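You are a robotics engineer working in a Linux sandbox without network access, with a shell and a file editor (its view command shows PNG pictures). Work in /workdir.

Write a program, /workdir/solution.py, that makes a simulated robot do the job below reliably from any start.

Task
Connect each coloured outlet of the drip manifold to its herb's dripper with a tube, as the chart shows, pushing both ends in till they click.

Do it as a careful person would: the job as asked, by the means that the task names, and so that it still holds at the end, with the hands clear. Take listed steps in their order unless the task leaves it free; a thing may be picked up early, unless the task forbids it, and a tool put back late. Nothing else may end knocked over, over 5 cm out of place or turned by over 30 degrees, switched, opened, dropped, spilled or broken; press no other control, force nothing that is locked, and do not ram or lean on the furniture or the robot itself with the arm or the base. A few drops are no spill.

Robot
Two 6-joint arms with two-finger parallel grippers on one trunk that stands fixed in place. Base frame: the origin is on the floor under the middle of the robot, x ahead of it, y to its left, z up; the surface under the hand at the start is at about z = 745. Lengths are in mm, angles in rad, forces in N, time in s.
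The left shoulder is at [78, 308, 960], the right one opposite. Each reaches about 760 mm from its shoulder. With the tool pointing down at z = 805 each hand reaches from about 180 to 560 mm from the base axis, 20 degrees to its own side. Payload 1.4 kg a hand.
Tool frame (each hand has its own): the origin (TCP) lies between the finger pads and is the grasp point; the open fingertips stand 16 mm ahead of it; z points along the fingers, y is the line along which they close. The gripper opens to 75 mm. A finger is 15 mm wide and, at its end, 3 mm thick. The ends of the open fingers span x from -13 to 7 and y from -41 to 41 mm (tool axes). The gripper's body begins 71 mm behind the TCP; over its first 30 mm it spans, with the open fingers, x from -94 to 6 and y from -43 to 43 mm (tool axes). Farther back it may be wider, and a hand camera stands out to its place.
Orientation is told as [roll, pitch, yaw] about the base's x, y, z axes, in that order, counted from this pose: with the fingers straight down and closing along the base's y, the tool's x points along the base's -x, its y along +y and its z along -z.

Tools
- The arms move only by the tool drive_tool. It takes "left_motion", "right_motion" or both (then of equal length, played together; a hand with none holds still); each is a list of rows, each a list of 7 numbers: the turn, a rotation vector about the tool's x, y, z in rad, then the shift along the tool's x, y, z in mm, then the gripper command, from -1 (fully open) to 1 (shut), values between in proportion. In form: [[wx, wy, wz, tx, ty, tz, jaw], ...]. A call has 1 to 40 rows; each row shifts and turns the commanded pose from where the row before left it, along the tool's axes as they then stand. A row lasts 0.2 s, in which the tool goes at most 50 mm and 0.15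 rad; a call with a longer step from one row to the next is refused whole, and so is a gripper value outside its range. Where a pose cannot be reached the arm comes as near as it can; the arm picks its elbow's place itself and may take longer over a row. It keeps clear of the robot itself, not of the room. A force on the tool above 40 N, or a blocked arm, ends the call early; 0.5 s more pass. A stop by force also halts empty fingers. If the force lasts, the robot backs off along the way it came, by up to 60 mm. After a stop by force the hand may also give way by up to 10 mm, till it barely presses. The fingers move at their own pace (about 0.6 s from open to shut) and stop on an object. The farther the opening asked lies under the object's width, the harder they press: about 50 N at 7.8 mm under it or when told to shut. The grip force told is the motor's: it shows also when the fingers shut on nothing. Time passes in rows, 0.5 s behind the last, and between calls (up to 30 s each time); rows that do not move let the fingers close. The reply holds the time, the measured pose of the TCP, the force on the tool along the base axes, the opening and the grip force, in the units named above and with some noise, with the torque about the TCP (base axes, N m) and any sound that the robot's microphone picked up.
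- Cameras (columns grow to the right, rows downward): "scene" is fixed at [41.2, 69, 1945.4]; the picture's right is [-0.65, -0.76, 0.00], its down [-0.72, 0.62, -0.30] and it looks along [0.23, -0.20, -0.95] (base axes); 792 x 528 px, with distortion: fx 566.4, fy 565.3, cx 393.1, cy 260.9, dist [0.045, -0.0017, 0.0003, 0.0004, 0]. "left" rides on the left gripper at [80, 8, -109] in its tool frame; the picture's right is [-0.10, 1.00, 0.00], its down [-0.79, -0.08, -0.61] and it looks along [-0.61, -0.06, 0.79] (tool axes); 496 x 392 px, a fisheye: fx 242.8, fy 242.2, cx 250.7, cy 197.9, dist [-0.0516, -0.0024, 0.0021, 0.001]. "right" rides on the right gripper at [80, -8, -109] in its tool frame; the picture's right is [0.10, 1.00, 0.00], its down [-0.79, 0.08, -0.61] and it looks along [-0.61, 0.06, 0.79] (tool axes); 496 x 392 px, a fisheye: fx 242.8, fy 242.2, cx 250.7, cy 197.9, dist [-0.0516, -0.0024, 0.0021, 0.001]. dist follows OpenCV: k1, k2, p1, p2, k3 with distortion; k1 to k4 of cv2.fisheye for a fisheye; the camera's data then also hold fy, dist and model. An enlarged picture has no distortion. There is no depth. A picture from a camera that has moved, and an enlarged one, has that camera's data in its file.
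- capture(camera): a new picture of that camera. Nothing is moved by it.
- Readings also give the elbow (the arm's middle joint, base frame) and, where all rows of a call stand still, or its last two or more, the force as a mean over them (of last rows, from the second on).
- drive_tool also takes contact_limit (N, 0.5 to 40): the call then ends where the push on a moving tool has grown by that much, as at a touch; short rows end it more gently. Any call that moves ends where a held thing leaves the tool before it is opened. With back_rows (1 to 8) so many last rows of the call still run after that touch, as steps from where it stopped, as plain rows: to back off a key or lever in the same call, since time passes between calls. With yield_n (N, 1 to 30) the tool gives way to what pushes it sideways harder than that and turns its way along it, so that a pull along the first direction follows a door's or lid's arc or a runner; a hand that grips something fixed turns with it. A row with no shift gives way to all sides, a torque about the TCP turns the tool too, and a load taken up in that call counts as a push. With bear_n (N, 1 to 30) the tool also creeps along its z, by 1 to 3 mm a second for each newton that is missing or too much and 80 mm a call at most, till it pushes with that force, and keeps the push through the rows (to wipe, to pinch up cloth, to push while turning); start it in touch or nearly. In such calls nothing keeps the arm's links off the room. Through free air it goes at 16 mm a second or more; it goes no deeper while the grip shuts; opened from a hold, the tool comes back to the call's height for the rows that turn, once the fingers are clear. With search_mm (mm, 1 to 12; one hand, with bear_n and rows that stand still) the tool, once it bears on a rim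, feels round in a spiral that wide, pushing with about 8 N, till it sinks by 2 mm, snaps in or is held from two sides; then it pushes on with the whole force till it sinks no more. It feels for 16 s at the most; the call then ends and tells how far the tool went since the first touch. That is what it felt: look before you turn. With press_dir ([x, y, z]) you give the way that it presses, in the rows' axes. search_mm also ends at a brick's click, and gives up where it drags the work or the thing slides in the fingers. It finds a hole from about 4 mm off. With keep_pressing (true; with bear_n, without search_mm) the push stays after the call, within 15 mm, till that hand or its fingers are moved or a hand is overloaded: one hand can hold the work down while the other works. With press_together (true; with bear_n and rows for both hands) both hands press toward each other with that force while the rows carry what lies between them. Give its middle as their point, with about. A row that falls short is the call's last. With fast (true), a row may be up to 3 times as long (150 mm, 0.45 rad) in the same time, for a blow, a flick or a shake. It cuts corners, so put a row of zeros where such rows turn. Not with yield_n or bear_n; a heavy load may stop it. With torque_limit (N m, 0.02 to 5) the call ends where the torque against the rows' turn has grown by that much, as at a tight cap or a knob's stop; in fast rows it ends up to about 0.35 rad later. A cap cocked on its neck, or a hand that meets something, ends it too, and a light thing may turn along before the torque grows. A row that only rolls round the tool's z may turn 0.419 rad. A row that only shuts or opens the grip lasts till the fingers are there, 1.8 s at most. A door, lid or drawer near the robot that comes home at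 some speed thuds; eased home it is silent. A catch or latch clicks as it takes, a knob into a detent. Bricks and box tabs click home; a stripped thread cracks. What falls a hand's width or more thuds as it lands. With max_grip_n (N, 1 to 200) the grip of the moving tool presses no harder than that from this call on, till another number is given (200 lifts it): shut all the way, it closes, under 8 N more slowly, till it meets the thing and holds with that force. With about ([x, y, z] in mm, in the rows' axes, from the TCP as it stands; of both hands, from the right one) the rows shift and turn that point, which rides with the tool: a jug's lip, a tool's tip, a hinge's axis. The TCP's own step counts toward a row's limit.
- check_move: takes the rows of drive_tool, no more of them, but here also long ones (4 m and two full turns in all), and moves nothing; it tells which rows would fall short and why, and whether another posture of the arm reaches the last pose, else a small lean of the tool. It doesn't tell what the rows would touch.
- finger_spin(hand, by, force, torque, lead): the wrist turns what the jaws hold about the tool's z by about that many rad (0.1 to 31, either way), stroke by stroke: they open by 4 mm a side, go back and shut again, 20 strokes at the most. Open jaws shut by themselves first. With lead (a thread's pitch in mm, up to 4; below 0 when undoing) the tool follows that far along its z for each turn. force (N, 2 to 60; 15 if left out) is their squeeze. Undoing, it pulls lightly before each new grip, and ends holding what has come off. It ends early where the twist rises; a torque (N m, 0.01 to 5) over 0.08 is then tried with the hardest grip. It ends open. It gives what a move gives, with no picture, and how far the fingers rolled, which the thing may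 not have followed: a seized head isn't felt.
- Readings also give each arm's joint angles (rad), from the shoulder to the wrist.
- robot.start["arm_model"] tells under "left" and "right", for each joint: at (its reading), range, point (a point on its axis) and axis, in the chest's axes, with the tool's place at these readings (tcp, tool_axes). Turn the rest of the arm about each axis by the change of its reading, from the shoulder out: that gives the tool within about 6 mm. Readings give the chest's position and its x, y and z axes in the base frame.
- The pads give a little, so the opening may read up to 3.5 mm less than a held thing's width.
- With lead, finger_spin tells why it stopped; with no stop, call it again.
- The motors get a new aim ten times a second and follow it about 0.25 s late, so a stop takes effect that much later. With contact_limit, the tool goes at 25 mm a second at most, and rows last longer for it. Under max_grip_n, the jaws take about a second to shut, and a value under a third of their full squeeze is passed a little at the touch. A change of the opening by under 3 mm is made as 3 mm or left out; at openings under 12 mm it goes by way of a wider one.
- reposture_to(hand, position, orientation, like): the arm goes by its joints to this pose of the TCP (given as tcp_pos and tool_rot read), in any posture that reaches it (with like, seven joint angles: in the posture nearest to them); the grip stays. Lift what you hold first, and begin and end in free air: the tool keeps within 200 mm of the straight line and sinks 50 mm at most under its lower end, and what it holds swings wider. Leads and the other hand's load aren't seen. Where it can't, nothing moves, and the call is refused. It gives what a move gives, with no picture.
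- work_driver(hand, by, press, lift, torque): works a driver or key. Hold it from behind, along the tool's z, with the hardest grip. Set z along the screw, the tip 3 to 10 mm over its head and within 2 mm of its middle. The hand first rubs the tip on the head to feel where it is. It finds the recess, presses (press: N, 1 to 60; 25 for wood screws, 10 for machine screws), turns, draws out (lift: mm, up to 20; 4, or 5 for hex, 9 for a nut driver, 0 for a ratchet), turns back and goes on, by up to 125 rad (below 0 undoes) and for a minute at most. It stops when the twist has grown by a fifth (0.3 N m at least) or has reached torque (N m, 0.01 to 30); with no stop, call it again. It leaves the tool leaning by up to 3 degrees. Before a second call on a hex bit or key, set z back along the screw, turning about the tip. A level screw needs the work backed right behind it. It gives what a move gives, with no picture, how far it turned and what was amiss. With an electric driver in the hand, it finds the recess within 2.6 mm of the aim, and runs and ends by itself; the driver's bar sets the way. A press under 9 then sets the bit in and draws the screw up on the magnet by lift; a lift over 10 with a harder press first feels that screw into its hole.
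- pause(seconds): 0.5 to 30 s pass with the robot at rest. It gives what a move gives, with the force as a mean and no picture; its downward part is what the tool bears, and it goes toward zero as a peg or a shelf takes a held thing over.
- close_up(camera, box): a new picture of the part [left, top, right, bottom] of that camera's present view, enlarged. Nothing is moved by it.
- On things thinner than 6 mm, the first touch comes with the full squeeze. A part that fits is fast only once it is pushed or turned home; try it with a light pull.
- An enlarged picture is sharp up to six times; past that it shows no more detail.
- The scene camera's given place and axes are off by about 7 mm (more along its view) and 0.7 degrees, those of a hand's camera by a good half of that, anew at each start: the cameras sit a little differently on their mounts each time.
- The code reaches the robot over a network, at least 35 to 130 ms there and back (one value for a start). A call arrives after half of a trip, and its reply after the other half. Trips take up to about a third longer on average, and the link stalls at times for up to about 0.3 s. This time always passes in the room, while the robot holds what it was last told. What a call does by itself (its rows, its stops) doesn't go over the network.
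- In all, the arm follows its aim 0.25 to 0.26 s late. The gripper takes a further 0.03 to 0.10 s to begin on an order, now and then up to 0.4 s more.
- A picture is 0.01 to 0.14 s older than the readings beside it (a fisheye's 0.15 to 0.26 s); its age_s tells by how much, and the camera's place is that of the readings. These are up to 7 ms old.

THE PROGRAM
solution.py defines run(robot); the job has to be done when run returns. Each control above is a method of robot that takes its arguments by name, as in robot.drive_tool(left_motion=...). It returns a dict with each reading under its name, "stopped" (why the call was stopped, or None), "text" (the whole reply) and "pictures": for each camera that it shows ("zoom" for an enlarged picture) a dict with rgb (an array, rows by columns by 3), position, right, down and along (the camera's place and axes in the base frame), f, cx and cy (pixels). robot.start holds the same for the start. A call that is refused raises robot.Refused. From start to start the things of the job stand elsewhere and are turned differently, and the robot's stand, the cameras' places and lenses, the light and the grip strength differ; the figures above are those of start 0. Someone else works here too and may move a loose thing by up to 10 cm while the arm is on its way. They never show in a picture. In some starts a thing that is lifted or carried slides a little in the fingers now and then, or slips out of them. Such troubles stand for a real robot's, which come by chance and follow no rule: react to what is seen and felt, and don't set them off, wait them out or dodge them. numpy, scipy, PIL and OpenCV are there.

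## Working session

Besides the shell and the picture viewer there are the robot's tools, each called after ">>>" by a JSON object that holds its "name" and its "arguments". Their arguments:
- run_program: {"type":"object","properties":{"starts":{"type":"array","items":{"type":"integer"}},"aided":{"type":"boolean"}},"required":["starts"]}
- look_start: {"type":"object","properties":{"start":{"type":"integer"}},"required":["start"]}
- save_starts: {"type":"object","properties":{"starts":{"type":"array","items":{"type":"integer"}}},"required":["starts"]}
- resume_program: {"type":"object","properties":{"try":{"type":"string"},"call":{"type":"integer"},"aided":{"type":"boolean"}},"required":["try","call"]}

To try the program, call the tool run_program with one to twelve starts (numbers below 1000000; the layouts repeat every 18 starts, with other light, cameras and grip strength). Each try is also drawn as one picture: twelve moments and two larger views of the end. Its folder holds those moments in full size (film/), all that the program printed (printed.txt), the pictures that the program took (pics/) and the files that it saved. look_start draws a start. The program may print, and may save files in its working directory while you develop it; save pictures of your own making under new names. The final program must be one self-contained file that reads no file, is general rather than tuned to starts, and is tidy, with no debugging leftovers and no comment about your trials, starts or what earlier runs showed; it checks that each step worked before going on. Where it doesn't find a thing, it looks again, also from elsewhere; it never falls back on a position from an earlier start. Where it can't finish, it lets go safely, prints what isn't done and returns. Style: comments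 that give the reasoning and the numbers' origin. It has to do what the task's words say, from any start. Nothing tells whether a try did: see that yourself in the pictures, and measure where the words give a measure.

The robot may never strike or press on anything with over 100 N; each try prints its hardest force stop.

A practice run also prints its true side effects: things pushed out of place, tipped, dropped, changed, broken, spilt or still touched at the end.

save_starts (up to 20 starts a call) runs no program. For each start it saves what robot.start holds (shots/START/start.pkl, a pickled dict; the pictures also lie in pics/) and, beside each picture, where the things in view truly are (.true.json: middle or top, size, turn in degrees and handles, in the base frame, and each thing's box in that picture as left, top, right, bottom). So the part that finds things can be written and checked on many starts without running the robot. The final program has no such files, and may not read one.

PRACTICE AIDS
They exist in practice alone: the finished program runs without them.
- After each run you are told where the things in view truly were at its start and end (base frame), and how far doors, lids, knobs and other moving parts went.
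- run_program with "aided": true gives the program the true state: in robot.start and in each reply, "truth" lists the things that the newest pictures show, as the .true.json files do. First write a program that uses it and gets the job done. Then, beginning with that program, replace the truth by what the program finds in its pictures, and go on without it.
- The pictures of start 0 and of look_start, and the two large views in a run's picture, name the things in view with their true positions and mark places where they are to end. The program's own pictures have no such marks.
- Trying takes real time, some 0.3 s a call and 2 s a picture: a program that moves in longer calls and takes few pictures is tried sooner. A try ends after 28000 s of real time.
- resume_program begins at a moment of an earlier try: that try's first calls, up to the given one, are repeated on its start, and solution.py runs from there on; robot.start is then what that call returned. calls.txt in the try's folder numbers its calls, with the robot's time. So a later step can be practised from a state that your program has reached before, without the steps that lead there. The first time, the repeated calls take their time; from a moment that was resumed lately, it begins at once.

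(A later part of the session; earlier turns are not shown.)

View /workdir/v/a.png

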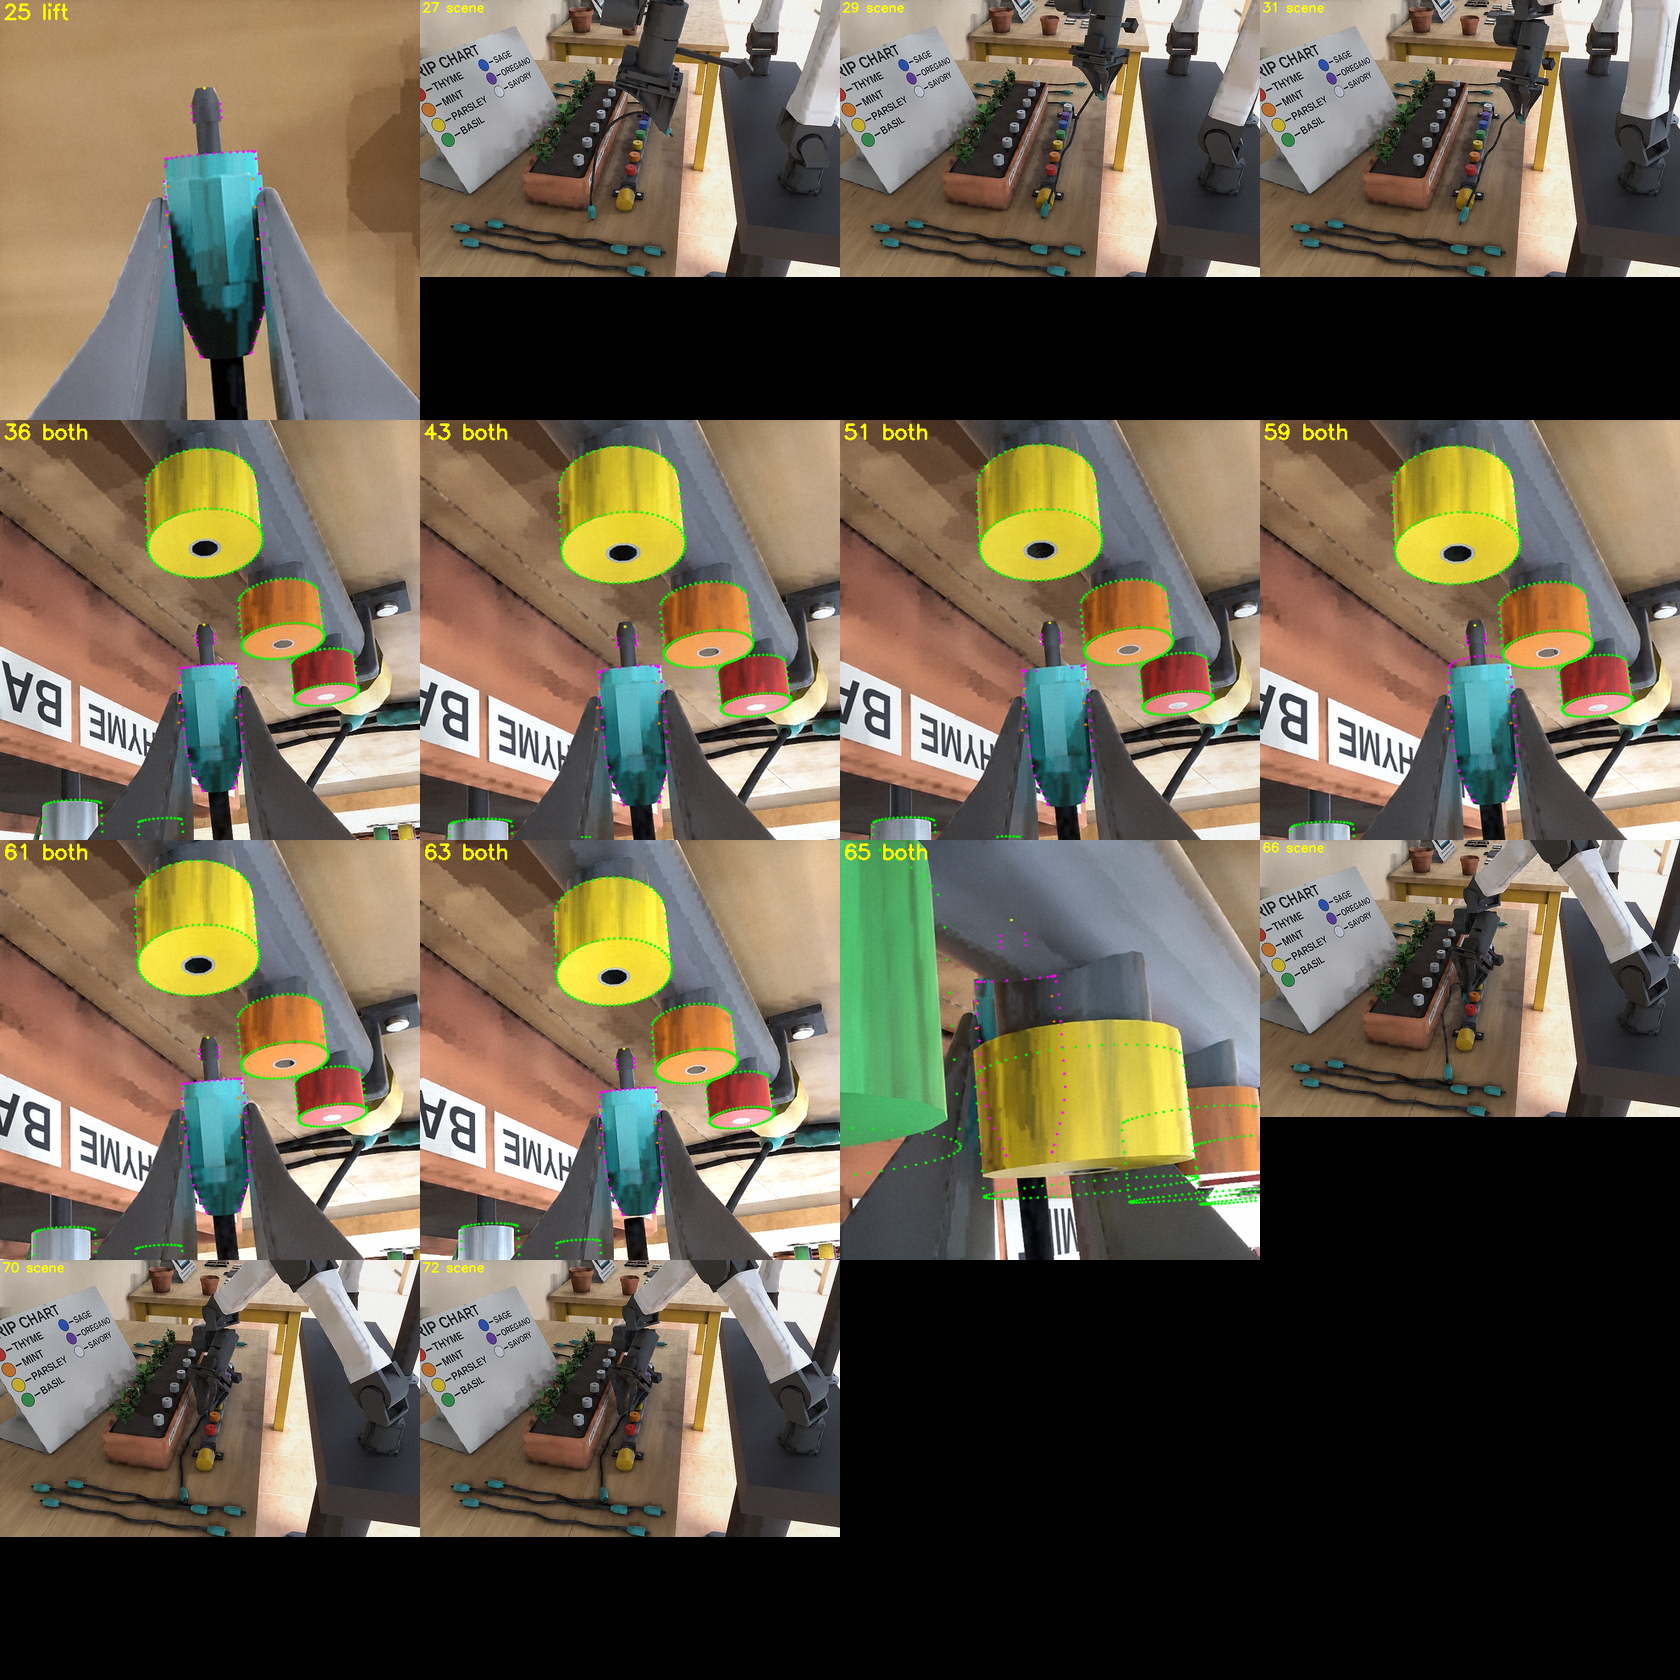

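```bash
cd /workdir; ls; wc -l src/* exp.py dev.py; cat exp.py
```

```text
__pycache__
dev.py
exp.py
mk.sh
mont.py
old
pics
runs
shots
sn.py
solution.py
src
start0
t1.py
t2.py
t3.py
t4.py
t5.py
t6.py
t7.py
v
  127 src/a_geom.py
   74 src/b_cam.py
  100 src/c_fit.py
  140 src/d_rig.py
  183 src/e_conn.py
  223 src/f_arm.py
   27 src/z_dbg.py
   81 exp.py
   40 dev.py
  995 total
def park(arms):
    for a in arms: a.drive(a.path_to(Pose(*a.kin.pose(PARKED)),45,True))
def survey(robot,arms,use):
    park(arms)
    scene=View(robot.capture(camera='scene')['pictures']['scene']); rig,score=search_rig(scene); print('rig',rig.t,azimuth_of(rig.R[:,0])/DEG,score)
    cal=Calibration(rig)
    for a in arms:
        a.calibration=cal; s=1 if a.hand=='left' else -1
        if a.hand not in use: continue
        for y,x,z,yaw,lean in ((110,60,205,0,5),(170,20,120,-100,10),(-60,70,175,50,30),(150,0,100,0,-25),(100,20,130,80,20)):
            for back in np.arange(0,400,25):
                P=Pose(cal.rig()([x,s*(y+back),z]),tool_axes(s*yaw*DEG,lean*DEG))
                if a.margin(P)>0.12 and P(WRIST)[0]>190: break
            else: continue
            a.move(P,45,True); v=a.look(); r=a.sight_rig(v); note('survey',v,rig=r)
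        print(a.hand,cal.state[:3],round(cal.state[3]/DEG,2),cal.state[cal.own(a.hand)][6:9],np.sqrt(np.diag(cal.cover))[cal.own(a.hand)][6:9])
        park([a])
    return cal,scene
def pick(robot,a,cal,c,theta):
    def grasp(c):
        R=tool_axes(azimuth_of(-c.z),theta-90*DEG); return Pose(c([0,0,-OVERHANG])-R@PINCH,R)
    g=grasp(c); a.jaw=jaw_for(30)
    a.move(Pose(g.t+UP*80,g.R),45,True); v=a.look(); note('over',v)
    F=[connector_at(v,u,[90*DEG]) for u in teal_spots(v)]
    c=min([f for f,m in F if m>0.5],key=lambda f:norm(f.t-c.t))
    g=grasp(c); a.settle(Pose(g.t+UP*22,g.R),2,30); v=a.look_closely(c([[0,0,10],[0,0,-30]]),14)
    c,q=refine_resting([v],c,1.5,2); note('fit',v,conn=c,tool=a.pose,w=a.width); print('conn',c([0,0,-10]),c.z*57,round(q,2),robot.near(c.t))
    g=grasp(c); a.settle(Pose(g.t+UP*5,g.R),1); a.move(Pose(g.t-UP*2,g.R),10); print('down',a.pose.t,a.pose.t-g.t,a.force)
    a.grip(1.,max_grip_n=200); print('w',a.width)
    a.move(Pose(a.pose.t+UP*50,a.pose.R),20)
    return held_as(theta)
def see_held(robot,a,guesses,extra=None):
    c=a.pose@guesses[0]; pts=c([[0,0,10],[0,0,-32]])
    v=a.look_closely(pts if extra is None else np.vstack([pts,extra]),9); held,q=refine_held(v,a.pose,guesses,a.hides()); c=a.pose@held
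    print(f'  held slant {slant_of(held)/DEG:.1f} lat {held.z[1]/DEG:.1f} face',held.t,f'q {q:.2f} tilt {angle_between(c.z,-UP)/DEG:.1f}',c([0,0,-10]),robot.near(c.t))
    return v,held
def see_socket(a,v,rig,i):
    r,q,_=fit_edges([v],rig_outline([i],a.hides()),rig,rig(SOCKETS[i]),spread(1.,0.2),np.array([1.5,0.8,0.5])*v.pixels_per_mm(rig(SOCKETS[i])))
    print('  socket',r(SOCKETS[i])-rig(SOCKETS[i]),round(q,2)); return r
def plug(robot,a,cal,held,i,yaw):
    tip=np.array([0,0,SPIGOT_LENGTH]); rad=SOCKET_SIZES[i][0]; f=heading(yaw)
    def both(guesses,rig):
        v,held=see_held(robot,a,guesses,rig(SOCKETS[i]+[[0,0,-14],[0,0,0]])); rig=see_socket(a,v,rig,i); note('both',v,conn=a.pose@held,rig=rig,tool=a.pose,w=a.width); return held,rig
    rig=cal.rig(); R=tool_axes(yaw,slant_of(held)-25*DEG)
    a.settle(Pose(rig(SOCKETS[i])+f*(rad+7)+UP*10-R@held(tip),R),2,20)
    v=a.look(); rig=a.sight_rig(v) or cal.rig(); note('rig',v,rig=rig)
    held,rig=both([held],rig)
    for n in range(3):
        if slant_of(held)<24*DEG: break
        top=rig(SOCKETS[i]); tilt=slant_of(held)-np.arcsin(R[:,2]@f)
        P=Pose(top+f*(rad+6)-UP*4-R@held(tip),R); a.settle(Pose(P.t+UP*10,R),1.5); a.settle(P,1.,10)
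        a.grip(1.,max_grip_n=6)
        h=(P(PINCH)-top)[2]; end=15*DEG-np.arcsin(R[:,2]@f)
        reach=rad+2/np.cos(end)+h*np.tan(end); travel=(P(PINCH)-top)@f-reach; print('  travel',round(travel,1),round(h,1),a.reply[a.hand+'_gripper_force'])
        a.move(Pose(P.t-f*travel,R),3); print('  went',(a.pose.t-P.t)@f,(a.pose.t-P.t)[2])
        a.grip(1.,max_grip_n=200)
        a.move(Pose(a.pose.t+UP*14+f*2,R),7)
        held,rig=both([held_as(s*DEG) for s in (15,28,5)],rig)
    for n in range(2):
        c=a.pose@held; R=turn_onto(c.z,-rig.z)@a.pose.R
        a.settle(Pose(rig(SOCKETS[i])+UP*(6 if n==0 else 3)-R@held(tip),R),0.7,10)
        held,rig=both([held],rig); print('  tip',(a.pose@held)(tip)-rig(SOCKETS[i]))
    d=[float(x) for x in a.pose.R.T@-rig.z]; z0=a.pose.t
    a.drive([a.aim]*3,bear_n=26,press_dir=d,search_mm=4); print('  pushed',a.pose.t-z0,a.force)
    held,rig=both([held],rig); print('  face',(a.pose@held).t-rig(SOCKETS[i]))
    return held,rig
def run(robot):
    robot=Spy(robot)
    try:
        arms=[Arm(robot,h) for h in HANDS]; cal,scene=survey(robot,arms,['left'])
        F=[connector_at(scene,u,[90*DEG]) for u in teal_spots(scene)]; rig=cal.rig()
        F=[f for f,m in F if m>0.25 and f.t[0]<450 and rig.inverse()(f.t)[1]>0]; c=min(F,key=lambda f:f.t[1]); c=placed(c.t,-EX)
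        a=arms[0]; held=pick(robot,a,cal,c,57*DEG); v,held=see_held(robot,a,[held]); note('lift',v,conn=a.pose@held,tool=a.pose,w=a.width)
        sc=lambda: note('scene',View(robot.close_up(camera='scene',box=scene.box_around(rig([20,80,80]),330))['pictures']['zoom']))
        a.move(Pose(rig([-70,300,240]),tool_axes(0,10*DEG)),25); sc()
        a.move(Pose(rig([-90,150,240]),tool_axes(70*DEG,10*DEG)),25); sc()
        a.move(Pose(rig([-100,56,130]),tool_axes(70*DEG,25*DEG)),25); sc()
        held,r=plug(robot,a,cal,held,2,70*DEG); sc()
        a.grip(jaw_for(26)); a.move(Pose(a.pose.t+UP*15-heading(70*DEG)*40,a.pose.R),10); a.move(Pose(a.pose.t+UP*120-heading(70*DEG)*60,a.pose.R),20); sc(); print(robot.near(rig(SOCKETS[2])))
        robot.pause(seconds=3); sc(); print([(t['centre'],t.get('yaw'),t.get('tilt')) for t in robot.truth if 'conn' in t['name'] and t.get('tilt')!=90])
    finally: save_log()
```

```bash
cd /workdir; cat src/a_geom.py src/b_cam.py src/c_fit.py
```

```text
import itertools

import cv2
import numpy as np
from PIL import Image, ImageDraw, ImageFont
from scipy.optimize import linear_sum_assignment
from scipy.spatial.transform import Rotation

EX, EY, UP = np.eye(3)
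DEG = np.pi / 180
HANDS = ('left', 'right')


# ---------------------------------------------------------------- geometry

def unit(v):
    v = np.asarray(v, float)
    return v / (np.linalg.norm(v, axis=-1, keepdims=True) + 1e-12)


def norm(v):
    return float(np.linalg.norm(v))


def cross(a, b):
    """Cross product of two plain vectors (numpy's own is slow for these)."""
    return np.array([a[1] * b[2] - a[2] * b[1], a[2] * b[0] - a[0] * b[2], a[0] * b[1] - a[1] * b[0]])


def rot(v):
    """Rotation matrix of a rotation vector."""
    angle = norm(v)
    x, y, z = np.asarray(v, float) / (angle + 1e-15)
    k = np.array([[0, -z, y], [z, 0, -x], [-y, x, 0]])
    return np.eye(3) + np.sin(angle) * k + (1 - np.cos(angle)) * k @ k


def rotvec(R):
    return Rotation.from_matrix(R).as_rotvec()


def angle_between(a, b):
    return float(np.arctan2(norm(cross(a, b)), np.dot(a, b)))


def turn_onto(a, b):
    """The least rotation that takes direction a to direction b."""
    return rot(unit(cross(a, b)) * angle_between(a, b))


def heading(azimuth):
    return np.array([np.cos(azimuth), np.sin(azimuth), 0.])


def azimuth_of(v):
    return float(np.arctan2(v[1], v[0]))


def wrap(angle):
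    return (angle + np.pi) % (2 * np.pi) - np.pi


def tool_axes(yaw, lean=0.):
    """Tool pointing down with its camera behind the heading yaw; lean swings the fingertips toward that heading."""
    return rot(UP * yaw) @ rot(-EY * lean) @ np.diag([-1., 1., -1.])


# ---------------------------------------------------------------- arm kinematics

JOINTS = [0, 1, 3, 4, 5, 6]                  # the third of the seven readings is a joint that this arm lacks
WRIST = np.array([-44., 0., -166.5])         # where the last two axes meet, in tool axes (from arm_model)
SHOULDER_OUT, UPPER_ARM, FOREARM, FOREARM_RISE, WRIST_LINK = 20., 264., 245., 60., 73.7   # from arm_model


class Kinematics:
    """One arm: base turn, three parallel pitch joints, wrist swing and wrist roll."""

    def __init__(self, start, hand):
        model = start['arm_model'][hand]
        self.base = np.array(start['chest position']) + [*model['point'][0][:2], model['point'][1][2]]
        self.side = -np.sign(model['axis'][0][2])          # the two arms are mirror images
        self.low, self.high = np.array(model['range'])[JOINTS].T

    def chain(self, q):
        """TCP, tool axes, and a point on each joint's axis with that axis."""
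        out = heading(-self.side * q[0])
        across = cross(UP, out)
        link = lambda a: np.sin(a) * out + np.cos(a) * UP
        shoulder = self.base + SHOULDER_OUT * out
        elbow = shoulder + UPPER_ARM * link(q[1])
        pitch = elbow + FOREARM * link(q[1] + q[2]) + FOREARM_RISE * link(q[1] + q[2] - np.pi / 2)
        last, swing = link(q[1] + q[2] + q[3]), link(q[1] + q[2] + q[3] - np.pi / 2)
        wrist = pitch + WRIST_LINK * last
        z = rot(swing * self.side * (q[4] - np.pi / 2)) @ last
        x = rot(-z * self.side * q[5]) @ -swing
        R = np.stack([x, cross(z, x), z], 1)
        points = np.array([self.base, shoulder, elbow, pitch, wrist, wrist])
        axes = np.array([-self.side * UP, across, across, across, self.side * swing, -self.side * z])
        return wrist - R @ WRIST, R, points, axes

    def pose(self, q):
        return self.chain(q)[:2]

    def joints(self, p, R):
        """Joint angles for a tool pose, elbow up; None if it is too far away."""
        wrist = p + R @ WRIST - self.base
        azimuth = azimuth_of(wrist)
        out = heading(azimuth)
        x, z = R[:, 0], R[:, 2]
        total = np.arctan2(z @ out, z[2]) % (2 * np.pi)
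        last = np.sin(total) * out + np.cos(total) * UP
        swing = -np.cos(total) * out + np.sin(total) * UP
        pitch = wrist - WRIST_LINK * last - SHOULDER_OUT * out
        reach, fore = norm(pitch), np.hypot(FOREARM, FOREARM_RISE)
        bend = (reach ** 2 - UPPER_ARM ** 2 - fore ** 2) / (2 * UPPER_ARM * fore)
        if abs(bend) >= 1:
            return None
        bend = np.arccos(bend)
        shoulder = np.arctan2(pitch @ out, pitch[2]) - np.arctan2(fore * np.sin(bend), UPPER_ARM + fore * np.cos(bend))
        elbow = bend + np.arctan2(FOREARM_RISE, FOREARM)
        return np.array([-self.side * azimuth, shoulder, elbow, total - shoulder - elbow,
                         np.pi / 2 + self.side * np.arctan2(cross(last, z) @ swing, last @ z),
                         -self.side * np.arctan2(cross(-swing, x) @ z, -swing @ x)])

    def margin(self, q):
        """How far (rad) the nearest joint stays from its limit; a nearly straight elbow counts as a limit."""
        return float(min(np.min(q - self.low), np.min(self.high - q), q[2] - 0.5))


# ---------------------------------------------------------------- pictures

class View:
    """A picture with its camera's place, axes and lens."""

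    def __init__(self, picture):
        self.rgb = np.ascontiguousarray(picture['rgb'])
        self.position = np.array(picture['position'], float)
        u, _, vt = np.linalg.svd(np.stack([picture[k] for k in ('right', 'down', 'along')], 1))
        self.axes = u @ vt
        self.focal = np.array([picture['f'], picture.get('fy', picture['f'])], float)
        self.centre = np.array([picture['cx'], picture['cy']], float)
        self.dist = np.array(picture['dist'], float) if 'dist' in picture else None
        self.fisheye = picture.get('model') == 'fisheye'
        self.size = np.array(self.rgb.shape[1::-1])
        self.soft = cv2.GaussianBlur(self.rgb.astype(np.float32), (0, 0), 0.7)

    def project(self, points):
        local = (np.asarray(points, float) - self.position) @ self.axes
        xy, z, d = local[..., :2], local[..., 2:], self.dist
        if self.fisheye:
            r = np.linalg.norm(xy, axis=-1, keepdims=True) + 1e-9
            t = np.minimum(np.arctan2(r, z), 1.6)
            xy = xy / r * t * (1 + t ** 2 * (d[0] + t ** 2 * (d[1] + t ** 2 * (d[2] + t ** 2 * d[3]))))
        else:
            xy = xy / np.maximum(z, 1.)
            if d is not None:
                r2 = np.minimum((xy ** 2).sum(-1, keepdims=True), 2.)
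                xy = xy * (1 + r2 * (d[0] + r2 * d[1]) + 2 * (xy @ d[[3, 2]])[..., None]) + r2 * d[[3, 2]]
        return xy * self.focal + self.centre

    def rays(self, pixels):
        xy = (np.atleast_2d(pixels) - self.centre) / self.focal
        if self.dist is not None:
            undo = cv2.fisheye.undistortPoints if self.fisheye else cv2.undistortPoints
            xy = undo(xy[:, None], np.eye(3), self.dist).reshape(-1, 2)
        return unit(np.c_[xy, np.ones(len(xy))] @ self.axes.T)

    def on_level(self, pixels, z):
        """Where the rays of these pixels meet the level plane at height z."""
        rays = self.rays(pixels)
        return self.position + rays * (z - self.position[2]) / np.minimum(rays[:, 2:], -1e-3)

    def shows(self, points, border=3):
        """Which points fall inside the picture; a fisheye is black beyond about 63 degrees off its axis."""
        pixels = self.project(points)
        ahead = unit(np.asarray(points, float) - self.position) @ self.axes[:, 2] > np.cos(61 * DEG)
        return ahead & np.all((pixels >= border) & (pixels <= self.size - 1 - border), -1)

    def pixels_per_mm(self, point):
        return self.focal[0] / norm(point - self.position)

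    def box_around(self, points, border):
        """A square part of the picture that holds the points with border mm to spare."""
        points = np.atleast_2d(points)
        pixels = self.project(points)
        half = np.ptp(pixels, axis=0).max() / 2 + border * self.pixels_per_mm(points.mean(0))
        half = np.clip(half, self.size[0] / 14, self.size[1] / 2 - 1)      # past six times, zoom shows nothing more
        middle = np.clip((pixels.min(0) + pixels.max(0)) / 2, half, self.size - half)
        return [int(x) for x in (*(middle - half), *(middle + half))]

    def sample(self, pixels, image=None):
        grid = np.asarray(pixels, np.float32)
        flat = grid if grid.ndim == 3 else grid.reshape(-1, 1, 2)
        out = cv2.remap(self.soft if image is None else image, flat, None, cv2.INTER_LINEAR,
                        borderMode=cv2.BORDER_REPLICATE)
        return out.reshape(grid.shape[:-1] + out.shape[2:])

    def flatten(self, corner, right, down, columns, rows, image=None):
        """A plane seen square-on: right and down are the steps in mm from one pixel to the next."""
        i, j = np.meshgrid(np.arange(columns), np.arange(rows))
        return self.sample(self.project(corner + i[..., None] * right + j[..., None] * down), image)


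# ---------------------------------------------------------------- fitting known shapes to edges

class Pose:
    """A rigid placement: world = R @ own + t."""

    def __init__(self, t, R=np.eye(3)):
        self.t, self.R = np.array(t, float), np.array(R, float)

    def __call__(self, points):
        return np.asarray(points, float) @ self.R.T + self.t

    def __matmul__(self, other):
        return Pose(self(other.t), self.R @ other.R)

    def inverse(self):
        return Pose(-self.R.T @ self.t, self.R.T)

    def nudged(self, step, pivot):
        """Shifted by step[:3] and turned by step[3:] about the pivot."""
        Q = rot(step[3:])
        return Pose(pivot + Q @ (self.t - pivot) + step[:3], Q @ self.R)

    @property
    def z(self):
        return self.R[:, 2]


def pixel_rates(view, points, pivot):
    """Pixels moved by each point for each of the six parts of a nudge: shape (points, 2, 6)."""
    pixels = view.project(points)
    moves = [e + 0 * points for e in np.eye(3)] + [np.cross(e, points - pivot) for e in np.eye(3)]
    sizes = [1e-2] * 3 + [1e-4] * 3
    return np.stack([(view.project(points + s * m) - pixels) / s for s, m in zip(sizes, moves)], -1)


def edge_normals(view, points, tangents):
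    pixels = view.project(points)
    along = unit(view.project(points + 0.05 * tangents) - pixels)
    return pixels, np.stack([along[:, 1], -along[:, 0]], 1)


def find_edges(view, pixels, normals, reach, gate=None):
    """The best colour step along each normal within reach: its offset in pixels and a weight from 0 to 1."""
    step = 0.5 if reach < 4 else 1.
    d = np.arange(-np.ceil(reach / step) - 4, np.ceil(reach / step) + 5) * step
    line = pixels[:, None] + d[None, :, None] * normals[:, None]
    side = np.stack([-normals[:, 1], normals[:, 0]], 1)[:, None]
    colours = (view.sample(line - side) + view.sample(line) + view.sample(line + side)) / 3
    before, after = colours[:, 3:-5], colours[:, 5:-3]
    contrast = np.linalg.norm(after - before, axis=2) / step / (np.linalg.norm(after + before, axis=2) / 2 + 40)
    d = d[4:-4]
    score = np.sqrt(contrast) * np.exp(-0.5 * (d / reach) ** 2)
    if gate is not None:
        score = score * gate(colours[:, :-8], colours[:, 8:])
    score[:, 1:-1] *= (contrast[:, 1:-1] >= contrast[:, :-2]) & (contrast[:, 1:-1] > contrast[:, 2:])
    i, k = score[:, 1:-1].argmax(1) + 1, np.arange(len(pixels))
    a, b, c = contrast[k, i - 1], contrast[k, i], contrast[k, i + 1]
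    offset = d[i] + step * np.clip(0.5 * (a - c) / (a - 2 * b + c - 1e-9), -0.5, 0.5)
    return offset, np.clip((score[k, i] - 0.12) / 0.15, 0, 1)


def fit_edges(views, outline, pose, pivot, firmness, reaches, anchor=None):
    """Nudges pose till the shape's edges lie on the pictures' edges.

    outline(view, pose) gives groups of points, tangents, weights and a colour gate; firmness is the 6 x 6
    information with which the pose is tied to anchor. Returns the pose, the share of edge points that fit, and the information gained.
    """
    anchor = anchor or pose
    for reach in reaches:
        rates, offsets, weights, full = [], [], [], 1e-9
        for view in views:
            for points, tangents, weight, gate in outline(view, pose):
                seen = view.shows(points) & (weight > 0)
                if seen.any():
                    pixels, normals = edge_normals(view, points[seen], tangents[seen])
                    offset, strength = find_edges(view, pixels, normals, reach, gate)
                    rates.append(np.einsum('ni,nij->nj', normals, pixel_rates(view, points[seen], pivot)))
                    offsets.append(offset)
                    weights.append(strength * weight[seen])
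                    full += weight[seen].sum()
        if not rates:
            return pose, 0., np.zeros((6, 6))
        rates, offsets, weights = (np.concatenate(x) for x in (rates, offsets, weights))
        back = anchor @ pose.inverse()
        pull = firmness @ np.r_[back(pivot) - pivot, rotvec(back.R)]
        step = np.zeros(6)
        for scale in np.maximum(reach / np.array([1, 2, 3, 4]), 0.5):
            trust = weights / (1 + ((offsets - rates @ step) / scale) ** 2) ** 1.5
            gained = (rates.T * trust) @ rates
            step = np.linalg.solve(firmness + gained, pull + (rates.T * trust) @ offsets)
        pose = pose.nudged(step, pivot)
    close = np.abs(offsets - rates @ step) < max(0.8, reach / 2.5)
    return pose, float((weights * close).sum() / full), gained


def spread(shift, turn):
    """Information of a pose that is known to shift (mm) and turn (degrees), each one number or three."""
    return np.diag(1 / np.r_[np.ones(3) * shift, np.ones(3) * np.multiply(turn, DEG)] ** 2)
```

```bash
cd /workdir; cat src/d_rig.py src/e_conn.py
```

```text
# ---------------------------------------------------------------- manifold and planter

# Sizes of the parts, measured in pictures from the hand cameras. The rig's own frame has its origin on the table
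# under the middle outlet and x toward the planter.
TABLE = 745.
COUNT = 7
OUTLET_PITCH, OUTLET_TOP = 56., 52.
DRIPPER_PITCH, DRIPPER_TOP, DRIPPER_BACK = 74., 100., 105.
SOCKET_SIZES = [(12.3, 14.)] * COUNT + [(11.5, 16.6)] * COUNT      # radius and height
SOCKETS = np.array([[0, OUTLET_PITCH * (3 - i), OUTLET_TOP] for i in range(COUNT)] +
                   [[DRIPPER_BACK, DRIPPER_PITCH * (3 - i), DRIPPER_TOP] for i in range(COUNT)])


def socket_edges(eye, index, n):
    """Points and tangents on the visible edges of an upright socket, all in the rig's frame, and their weights."""
    top, (radius, height) = SOCKETS[index], SOCKET_SIZES[index]
    toward = eye - top
    facing = azimuth_of(toward)
    graze = np.arccos(min(1., radius / np.hypot(toward[0], toward[1])))
    angles = np.r_[(np.arange(n) + 0.5) * 2 * np.pi / n - np.pi, np.linspace(-0.85, 0.85, n // 3) * graze]
    drop = np.r_[np.zeros(n), np.full(n // 3, height)]
    weight = np.r_[np.where(np.abs(angles[:n]) < graze, 0.6, 1.), np.full(n // 3, float(graze > 0.5))]
    sides = max(1, n // 10)
    angles = np.r_[angles, [graze] * sides, [-graze] * sides]
    drop = np.r_[drop, np.tile((np.arange(sides) + 0.5) / sides * height, 2)]
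    weight = np.r_[weight, np.full(2 * sides, float(graze > 0.8))]
    out = np.stack([np.cos(facing + angles), np.sin(facing + angles), 0 * angles], 1)
    tangents = np.cross(UP, out)
    tangents[-2 * sides:] = UP
    return top + radius * out - drop[:, None] * UP, tangents, weight


def rig_outline(which, hidden=None):
    def outline(view, pose):
        eye = pose.inverse()(view.position)
        parts = [socket_edges(eye, i, int(np.clip(20 * view.pixels_per_mm(pose(SOCKETS[i])), 12, 70)))
                 for i in which]
        points, tangents, weights = (np.concatenate(x) for x in zip(*parts))
        points = pose(points)
        return [(points, tangents @ pose.R.T, weights * ~hidden(view, points) if hidden else weights, None)]
    return outline


def socket_matches(view, slopes, pose, index, reach):
    """Shifts in the picture, up to reach pixels, at which a socket's outline lies on edges, with their merits."""
    points, tangents, weights = socket_edges(pose.inverse()(view.position), index, 24)
    pixels, normals = edge_normals(view, pose(points), tangents @ pose.R.T)
    size = 2 * reach + 1
    total = np.zeros((size, size), np.float32)
    for pixel, normal, weight in zip(pixels, normals, weights):
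        direction = int(round(azimuth_of(normal) / np.pi * len(slopes))) % len(slopes)
        total += weight * cv2.getRectSubPix(slopes[direction], (size, size), tuple(map(float, pixel)))
    total /= weights.sum()
    rows, columns = np.nonzero((total >= cv2.dilate(total, np.ones((5, 5)))) & (total > 0.3))
    best = np.argsort(-total[rows, columns])[:6]
    return [(np.array([columns[k] - reach, rows[k] - reach], float), float(total[rows[k], columns[k]])) for k in best]


def edge_slopes(view):
    """For eight directions, how clearly each pixel lies on an edge across that direction (0 to 1)."""
    image = np.log(view.soft + 25)
    dx, dy = cv2.Sobel(image, cv2.CV_32F, 1, 0) / 8, cv2.Sobel(image, cv2.CV_32F, 0, 1) / 8
    whole = np.sqrt((dx ** 2 + dy ** 2).sum(2)) + 1e-6
    slopes = []
    for angle in np.arange(8) * np.pi / 8:
        part = np.linalg.norm(float(np.cos(angle)) * dx + float(np.sin(angle)) * dy, axis=2)
        slopes.append(cv2.GaussianBlur((part / whole) ** 4 * whole / (whole + 0.04), (0, 0), 0.7))
    return slopes


def locate_rig(view, guess, shift, turn, hidden=None):
    """The rig's pose in a hand camera's picture, from a guess good to shift (mm) and turn (degrees about the camera).

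    The sockets are matched one after the other, each match narrowing where the next may lie; the best chains are
    kept. Returns the pose, the matched sockets and the information gained, or None with fewer than four matches.
    """
    tops = guess(SOCKETS)
    usable = view.shows(tops, 0) & (unit(view.position - tops) @ guess.z > 0.15)
    if hidden:
        usable &= ~hidden(view, tops)
    rates = pixel_rates(view, tops, view.position)
    slopes = edge_slopes(view)
    prior = np.linalg.inv(spread(shift, turn))
    chains = [(0., np.zeros(6), prior, [])]
    for i in sorted(np.flatnonzero(usable), key=lambda i: norm(tops[i] - view.position)):
        J = rates[i]
        reach = int(np.clip(2.8 * np.sqrt(np.diag(J @ prior @ J.T).max()) + 2, 4, 60))
        matches = socket_matches(view, slopes, guess, i, reach)
        grown = list(chains)
        for merit, mean, cover, used in chains:
            doubt = J @ cover @ J.T + np.eye(2) * (0.8 + 0.04 * norm(J @ mean)) ** 2
            inverse = np.linalg.inv(doubt)
            gain = cover @ J.T @ inverse
            for offset, quality in matches:
                miss = offset - J @ mean
                worth = 22 * (quality - 0.25) - 0.5 * miss @ inverse @ miss - 0.5 * np.log(np.linalg.det(doubt))
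                if worth > -2:
                    grown.append((merit + worth, mean + gain @ miss, cover - gain @ J @ cover, used + [i]))
        chains = sorted(grown, key=lambda chain: -chain[0])[:40]
    _, mean, _, used = chains[0]
    if len(used) < 4:
        return None
    pose, _, gained = fit_edges([view], rig_outline(used, hidden), guess.nudged(mean, view.position), view.position,
                                spread(shift, turn), (3, 2, 1.5), guess)
    return pose, used, gained


def shifted(image, dx, dy):
    return cv2.warpAffine(image, np.float32([[1, 0, dx], [0, 1, dy]]), image.shape[1::-1],
                          flags=cv2.INTER_LINEAR | cv2.WARP_INVERSE_MAP)


def search_rig(view):
    """The rig's pose from an overview, as two rows of seven evenly spaced discs, and how clear they are."""
    corner, cell = np.array([100., -700., TABLE]), 2.

    def discs(height):
        plan = view.flatten(corner + UP * height, cell * EX, cell * EY, 300, 700)
        plan = cv2.GaussianBlur(np.log(plan + 12), (0, 0), 1.5)
        ring = lambda mm, n: np.stack([shifted(plan, *(mm / cell * heading(a))[:2]) for a in np.arange(n) * 2 * np.pi / n])
        face, around = ring(6.6, 8), ring(21, 12)
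        colour = face.mean(0)
        steps = np.linalg.norm(around - colour, axis=3) * (0.3 + 0.7 * (around.max(3) < colour.max(2) + 0.1))
        rough = np.linalg.norm(face - colour, axis=3).mean(0)
        return np.sqrt(np.clip(np.sort(steps, axis=0)[2:8].mean(0) - 1.5 * rough, 0, None))

    def row(likeness, pitch, yaw):
        at = lambda k: shifted(likeness, *(k * pitch / cell * heading(yaw + np.pi / 2))[:2])
        return np.mean([at(k) for k in range(-3, 4)], 0) - 0.5 * np.mean([at(k + 0.5) for k in range(-4, 4)], 0)

    outlets, drippers, best = discs(OUTLET_TOP), discs(DRIPPER_TOP), (-np.inf, None)
    for yaw in np.arange(-12, 13) * DEG:
        behind = cv2.dilate(row(drippers, DRIPPER_PITCH, yaw), np.ones((5, 5), np.uint8))
        total = row(outlets, OUTLET_PITCH, yaw) + shifted(behind, *(DRIPPER_BACK / cell * heading(yaw))[:2])
        j, i = np.unravel_index(total.argmax(), total.shape)
        if total[j, i] > best[0]:
            best = float(total[j, i]), Pose(corner + cell * np.array([i, j, 0]), rot(UP * yaw))
    return best[1], best[0]


# ---------------------------------------------------------------- tube connectors

# A connector's own frame has its origin in the middle of the teal body's front face and z along the spigot.
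BODY_RADIUS, BODY_STRAIGHT, BODY_LENGTH, TAIL_RADIUS = 6.85, 22.7, 30.7, 4.1
SPIGOT_RADIUS, SPIGOT_LENGTH = 2.15, 10.


def tealness(rgb):
    """0 to 1. Green and blue are about equal and red is well under them; leaves and the outlets fail one or both."""
    r, g, b = rgb[..., 0], rgb[..., 1], rgb[..., 2]
    return np.clip(((np.minimum(g, b) - r - 0.7 * np.abs(g - b)) / (np.maximum(g, b) + 12) - 0.06) / 0.22, 0, 1)


def teal_inside(inner, outer):
    """Gate for the body's edge. In the shade between the fingers the teal turns nearly black, which counts too."""
    shaded = dark_inside(inner, outer) * np.clip((70 - inner.max(-1)) / 25, 0, 1)
    return np.maximum(np.clip((tealness(inner) - tealness(outer)) / 0.4, 0, 1), 0.8 * shaded)


def dark_inside(inner, outer):
    return np.clip((outer.max(-1) / (inner.max(-1) + 8) - 1.1) / 0.4, 0, 1)


def is_faceted(back):
    """The body's middle is a prism, a little wider than its round ends and of varying width."""
    return (back > 3.2) & (back < 19.8)


def silhouette(eye, face, axis):
    """Points on the outline of the teal body with their outward normals; face and axis may be stacks of guesses.

    Also gives how far behind the face each point lies.
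    """
    face, axis = face[..., None, :], axis[..., None, :]
    ray = unit(face - 12 * axis - eye)
    side = unit(np.cross(ray, axis))
    ahead = np.cross(side, ray)
    slant = (ahead * axis).sum(-1, keepdims=True)
    taper = np.arctan2(BODY_RADIUS - TAIL_RADIUS, BODY_LENGTH - BODY_STRAIGHT)
    cone = np.arccos(np.clip(-np.sin(taper) / slant, -1, 1))
    squash = np.sqrt(np.maximum(1 - slant ** 2, 0.02))
    arc = lambda round_ring: np.arctan2(np.sin(round_ring) * squash, np.cos(round_ring))
    tail = np.arctan2(np.sin(cone), np.cos(cone) * squash)
    along = lambda values: np.reshape(values, (-1, 1)) + 0 * slant
    share = np.linspace(0.15, 0.85, 4)
    parts = [(arc(along(np.linspace(5, 80, 8) * DEG)), along(np.zeros(8))),
             (along(np.full(10, np.pi / 2)), along(np.linspace(1, BODY_STRAIGHT - 1, 10))),
             (cone + 0 * along(share), along(BODY_STRAIGHT + share * (BODY_LENGTH - BODY_STRAIGHT))),
             (arc(tail + (np.pi - tail) * along([0.1, 0.25])), along([BODY_LENGTH] * 2))]
    angle, back = (np.concatenate(x + x, -2) for x in zip(*parts))
    angle = angle * np.repeat([1., -1.], angle.shape[-2] // 2)[:, None]
    normals = np.cos(angle) * ahead + np.sin(angle) * side
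    radius = np.interp(back, [BODY_STRAIGHT, BODY_LENGTH], [BODY_RADIUS, TAIL_RADIUS]) + 0.35 * is_faceted(back)
    radial = unit(normals - (normals * axis).sum(-1, keepdims=True) * axis)
    return face - back * axis + radius * radial, normals, back[..., 0]


def connector_outline(hidden=None):
    def outline(view, pose):
        points, normals, back = silhouette(view.position, pose.t, pose.z)
        weights = np.where(is_faceted(back), 0.3, 1.)
        if hidden:
            weights = weights * ~hidden(view, points + normals)
        ray = unit(pose.t - view.position)
        side = unit(cross(ray, pose.z))
        ahead = cross(side, ray)
        clear = BODY_RADIUS * max(0., ray @ pose.z) / (ahead @ pose.z) + 1      # the body hides the spigot's root
        along = np.tile([5.5, 6.5, 7.5], 2)
        out = np.repeat([1., -1.], 3)[:, None] * side
        spigot = pose.t + along[:, None] * pose.z + SPIGOT_RADIUS * out
        return [(points, np.cross(ray, normals), weights, teal_inside),
                (spigot, np.cross(ray, out), 1. * (along > clear), dark_inside)]
    return outline


def teal_match(view, teal, face, axis, margin, hidden=None):
    """For stacks of guesses: how teal the picture is just inside the outline and not just outside (at best 1)."""
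    points, normals, _ = silhouette(view.position, face, axis)
    step = view.sample(view.project(points - margin * normals), teal) - view.sample(view.project(points + margin * normals), teal)
    weight = ~hidden(view, points + normals) if hidden else np.ones(step.shape)
    return (step * weight).sum(-1) / np.maximum(weight.sum(-1), 20)


def placed(face, axis):
    return Pose(face, turn_onto(-UP, axis) @ np.diag([-1., 1., -1.]))


def middle_of(connector):
    return connector([0, 0, -BODY_LENGTH / 2])


def resting_height(axis):
    """Height of the front face's middle over the table for a connector that leans on its spigot or lies flat."""
    down = np.clip(-axis[..., 2], 0, 1)
    level = np.sqrt(1 - down ** 2)
    return np.maximum(BODY_RADIUS * level, SPIGOT_LENGTH * down + 1.3 * level)


def tube_behind(view, face, axis):
    """How much darker the picture is where the tube should leave than beyond the spigot's tip (-1 to 1)."""
    side = unit(np.cross(face - view.position, axis))

    def darkest(distances):
        line = face[..., None, :] + distances[:, None] * axis[..., None, :]
        strip = [view.sample(view.project(line + k * side[..., None, :])).max(-1) for k in (-2, 0, 2)]
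        return np.min(strip, 0).mean(-1)

    behind, beyond = darkest(np.linspace(-52, -38, 4)), darkest(np.linspace(15, 24, 4))
    return (beyond - behind) / (beyond + behind + 10)


def teal_spots(view):
    """Pixels in the middle of teal patches as big as a connector near the table; larger patches are split."""
    count, labels, stats, _ = cv2.connectedComponentsWithStats((tealness(view.soft) > 0.4).astype(np.uint8))
    spots = []
    for k in np.flatnonzero(stats[1:, cv2.CC_STAT_AREA] >= 6) + 1:
        pixels = np.argwhere(labels == k)[:, ::-1].astype(float)
        point = view.on_level(pixels.mean(0), TABLE + 10)[0]
        if not (0 < point[0] < 900 and abs(point[1]) < 900):
            continue
        size = len(pixels) / view.pixels_per_mm(point) ** 2 / (2 * BODY_RADIUS * BODY_LENGTH)
        if 0.15 < size < 3.5:
            spots.append(pixels.mean(0))
        if 1.4 < size < 3.5:
            for direction in np.linalg.svd(pixels - pixels.mean(0), full_matrices=False)[2]:
                half = (pixels - pixels.mean(0)) @ direction > 0
                spots += [pixels[half].mean(0), pixels[~half].mean(0)]
    return spots


def connector_at(view, spot, tilts):
    """The connector resting on the table that explains a teal patch best, and how well (at best about 1).

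    tilts are the angles from the vertical that come into question.
    """
    axes = np.array([np.sin(t) * heading(a) - np.cos(t) * UP for t in tilts for a in np.arange(0, 360, 10) * DEG])
    middles = view.on_level(np.tile(spot, (len(axes), 1)),
                            TABLE + (resting_height(axes) - 0.47 * BODY_LENGTH * axes[:, 2])[:, None])
    faces = middles + 0.47 * BODY_LENGTH * axes
    scale = view.pixels_per_mm(middles[0])
    teal = cv2.GaussianBlur(tealness(view.soft), (0, 0), max(0.5, 0.8 * scale))
    margin = max(2., 1.3 / scale)
    merit = teal_match(view, teal, faces, axes, margin) + 0.3 * tube_behind(view, faces, axes)
    best = merit.argmax()
    return placed(faces[best], axes[best]), float(merit[best])


def refine_resting(views, connector, height_doubt=1.5, tilt_doubt=12.):
    """Edge fit of a connector on the table. One picture tells its distance poorly, so its height is kept near."""
    pivot = middle_of(connector)
    level = unit(cross(UP, connector.z))
    firmness = spread([8, 8, height_doubt], 20)
    firmness[3:, 3:] += np.outer(level, level) / (tilt_doubt * DEG) ** 2
    scale = views[-1].pixels_per_mm(pivot)
    reaches = np.maximum(np.array([3., 2., 1.2, 0.7, 0.5]) * scale, 1.5)
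    return fit_edges(views, connector_outline(), connector, pivot, firmness, reaches)[:2]


PINCH = np.array([-1., 0., 8.])      # middle of the pads' hold in tool axes: a lightly held connector turns about it
OVERHANG = 15.                       # from there to the connector's face, so that the face clears the fingertips


def held_as(slant, overhang=OVERHANG):
    """A held connector in tool axes; slant is the angle from the tool's z to the spigot, toward the camera."""
    axis = np.array([np.sin(slant), 0, np.cos(slant)])
    return placed(PINCH + overhang * axis, axis)


def slant_of(held):
    return float(np.arctan2(held.z[0], held.z[2]))


def refine_held(view, tool, guesses, hidden):
    """Edge fit of the connector between the pads, from several guesses. Returns it in tool axes with its fit."""
    axes = np.kron(np.eye(2), tool.R)
    firmness = axes @ spread([2.5, 1., 2.5], [1.5, 12, 1.5]) @ axes.T      # the pads leave it free in their plane only
    reaches = np.array([2.5, 1.5, 0.8, 0.5, 0.35]) * view.pixels_per_mm(tool.t)
    fits = [fit_edges([view], connector_outline(hidden), tool @ guess, tool(PINCH), firmness, reaches)[:2]
            for guess in guesses]
    best, quality = max(fits, key=lambda fit: fit[1])
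    return tool.inverse() @ best, quality
```

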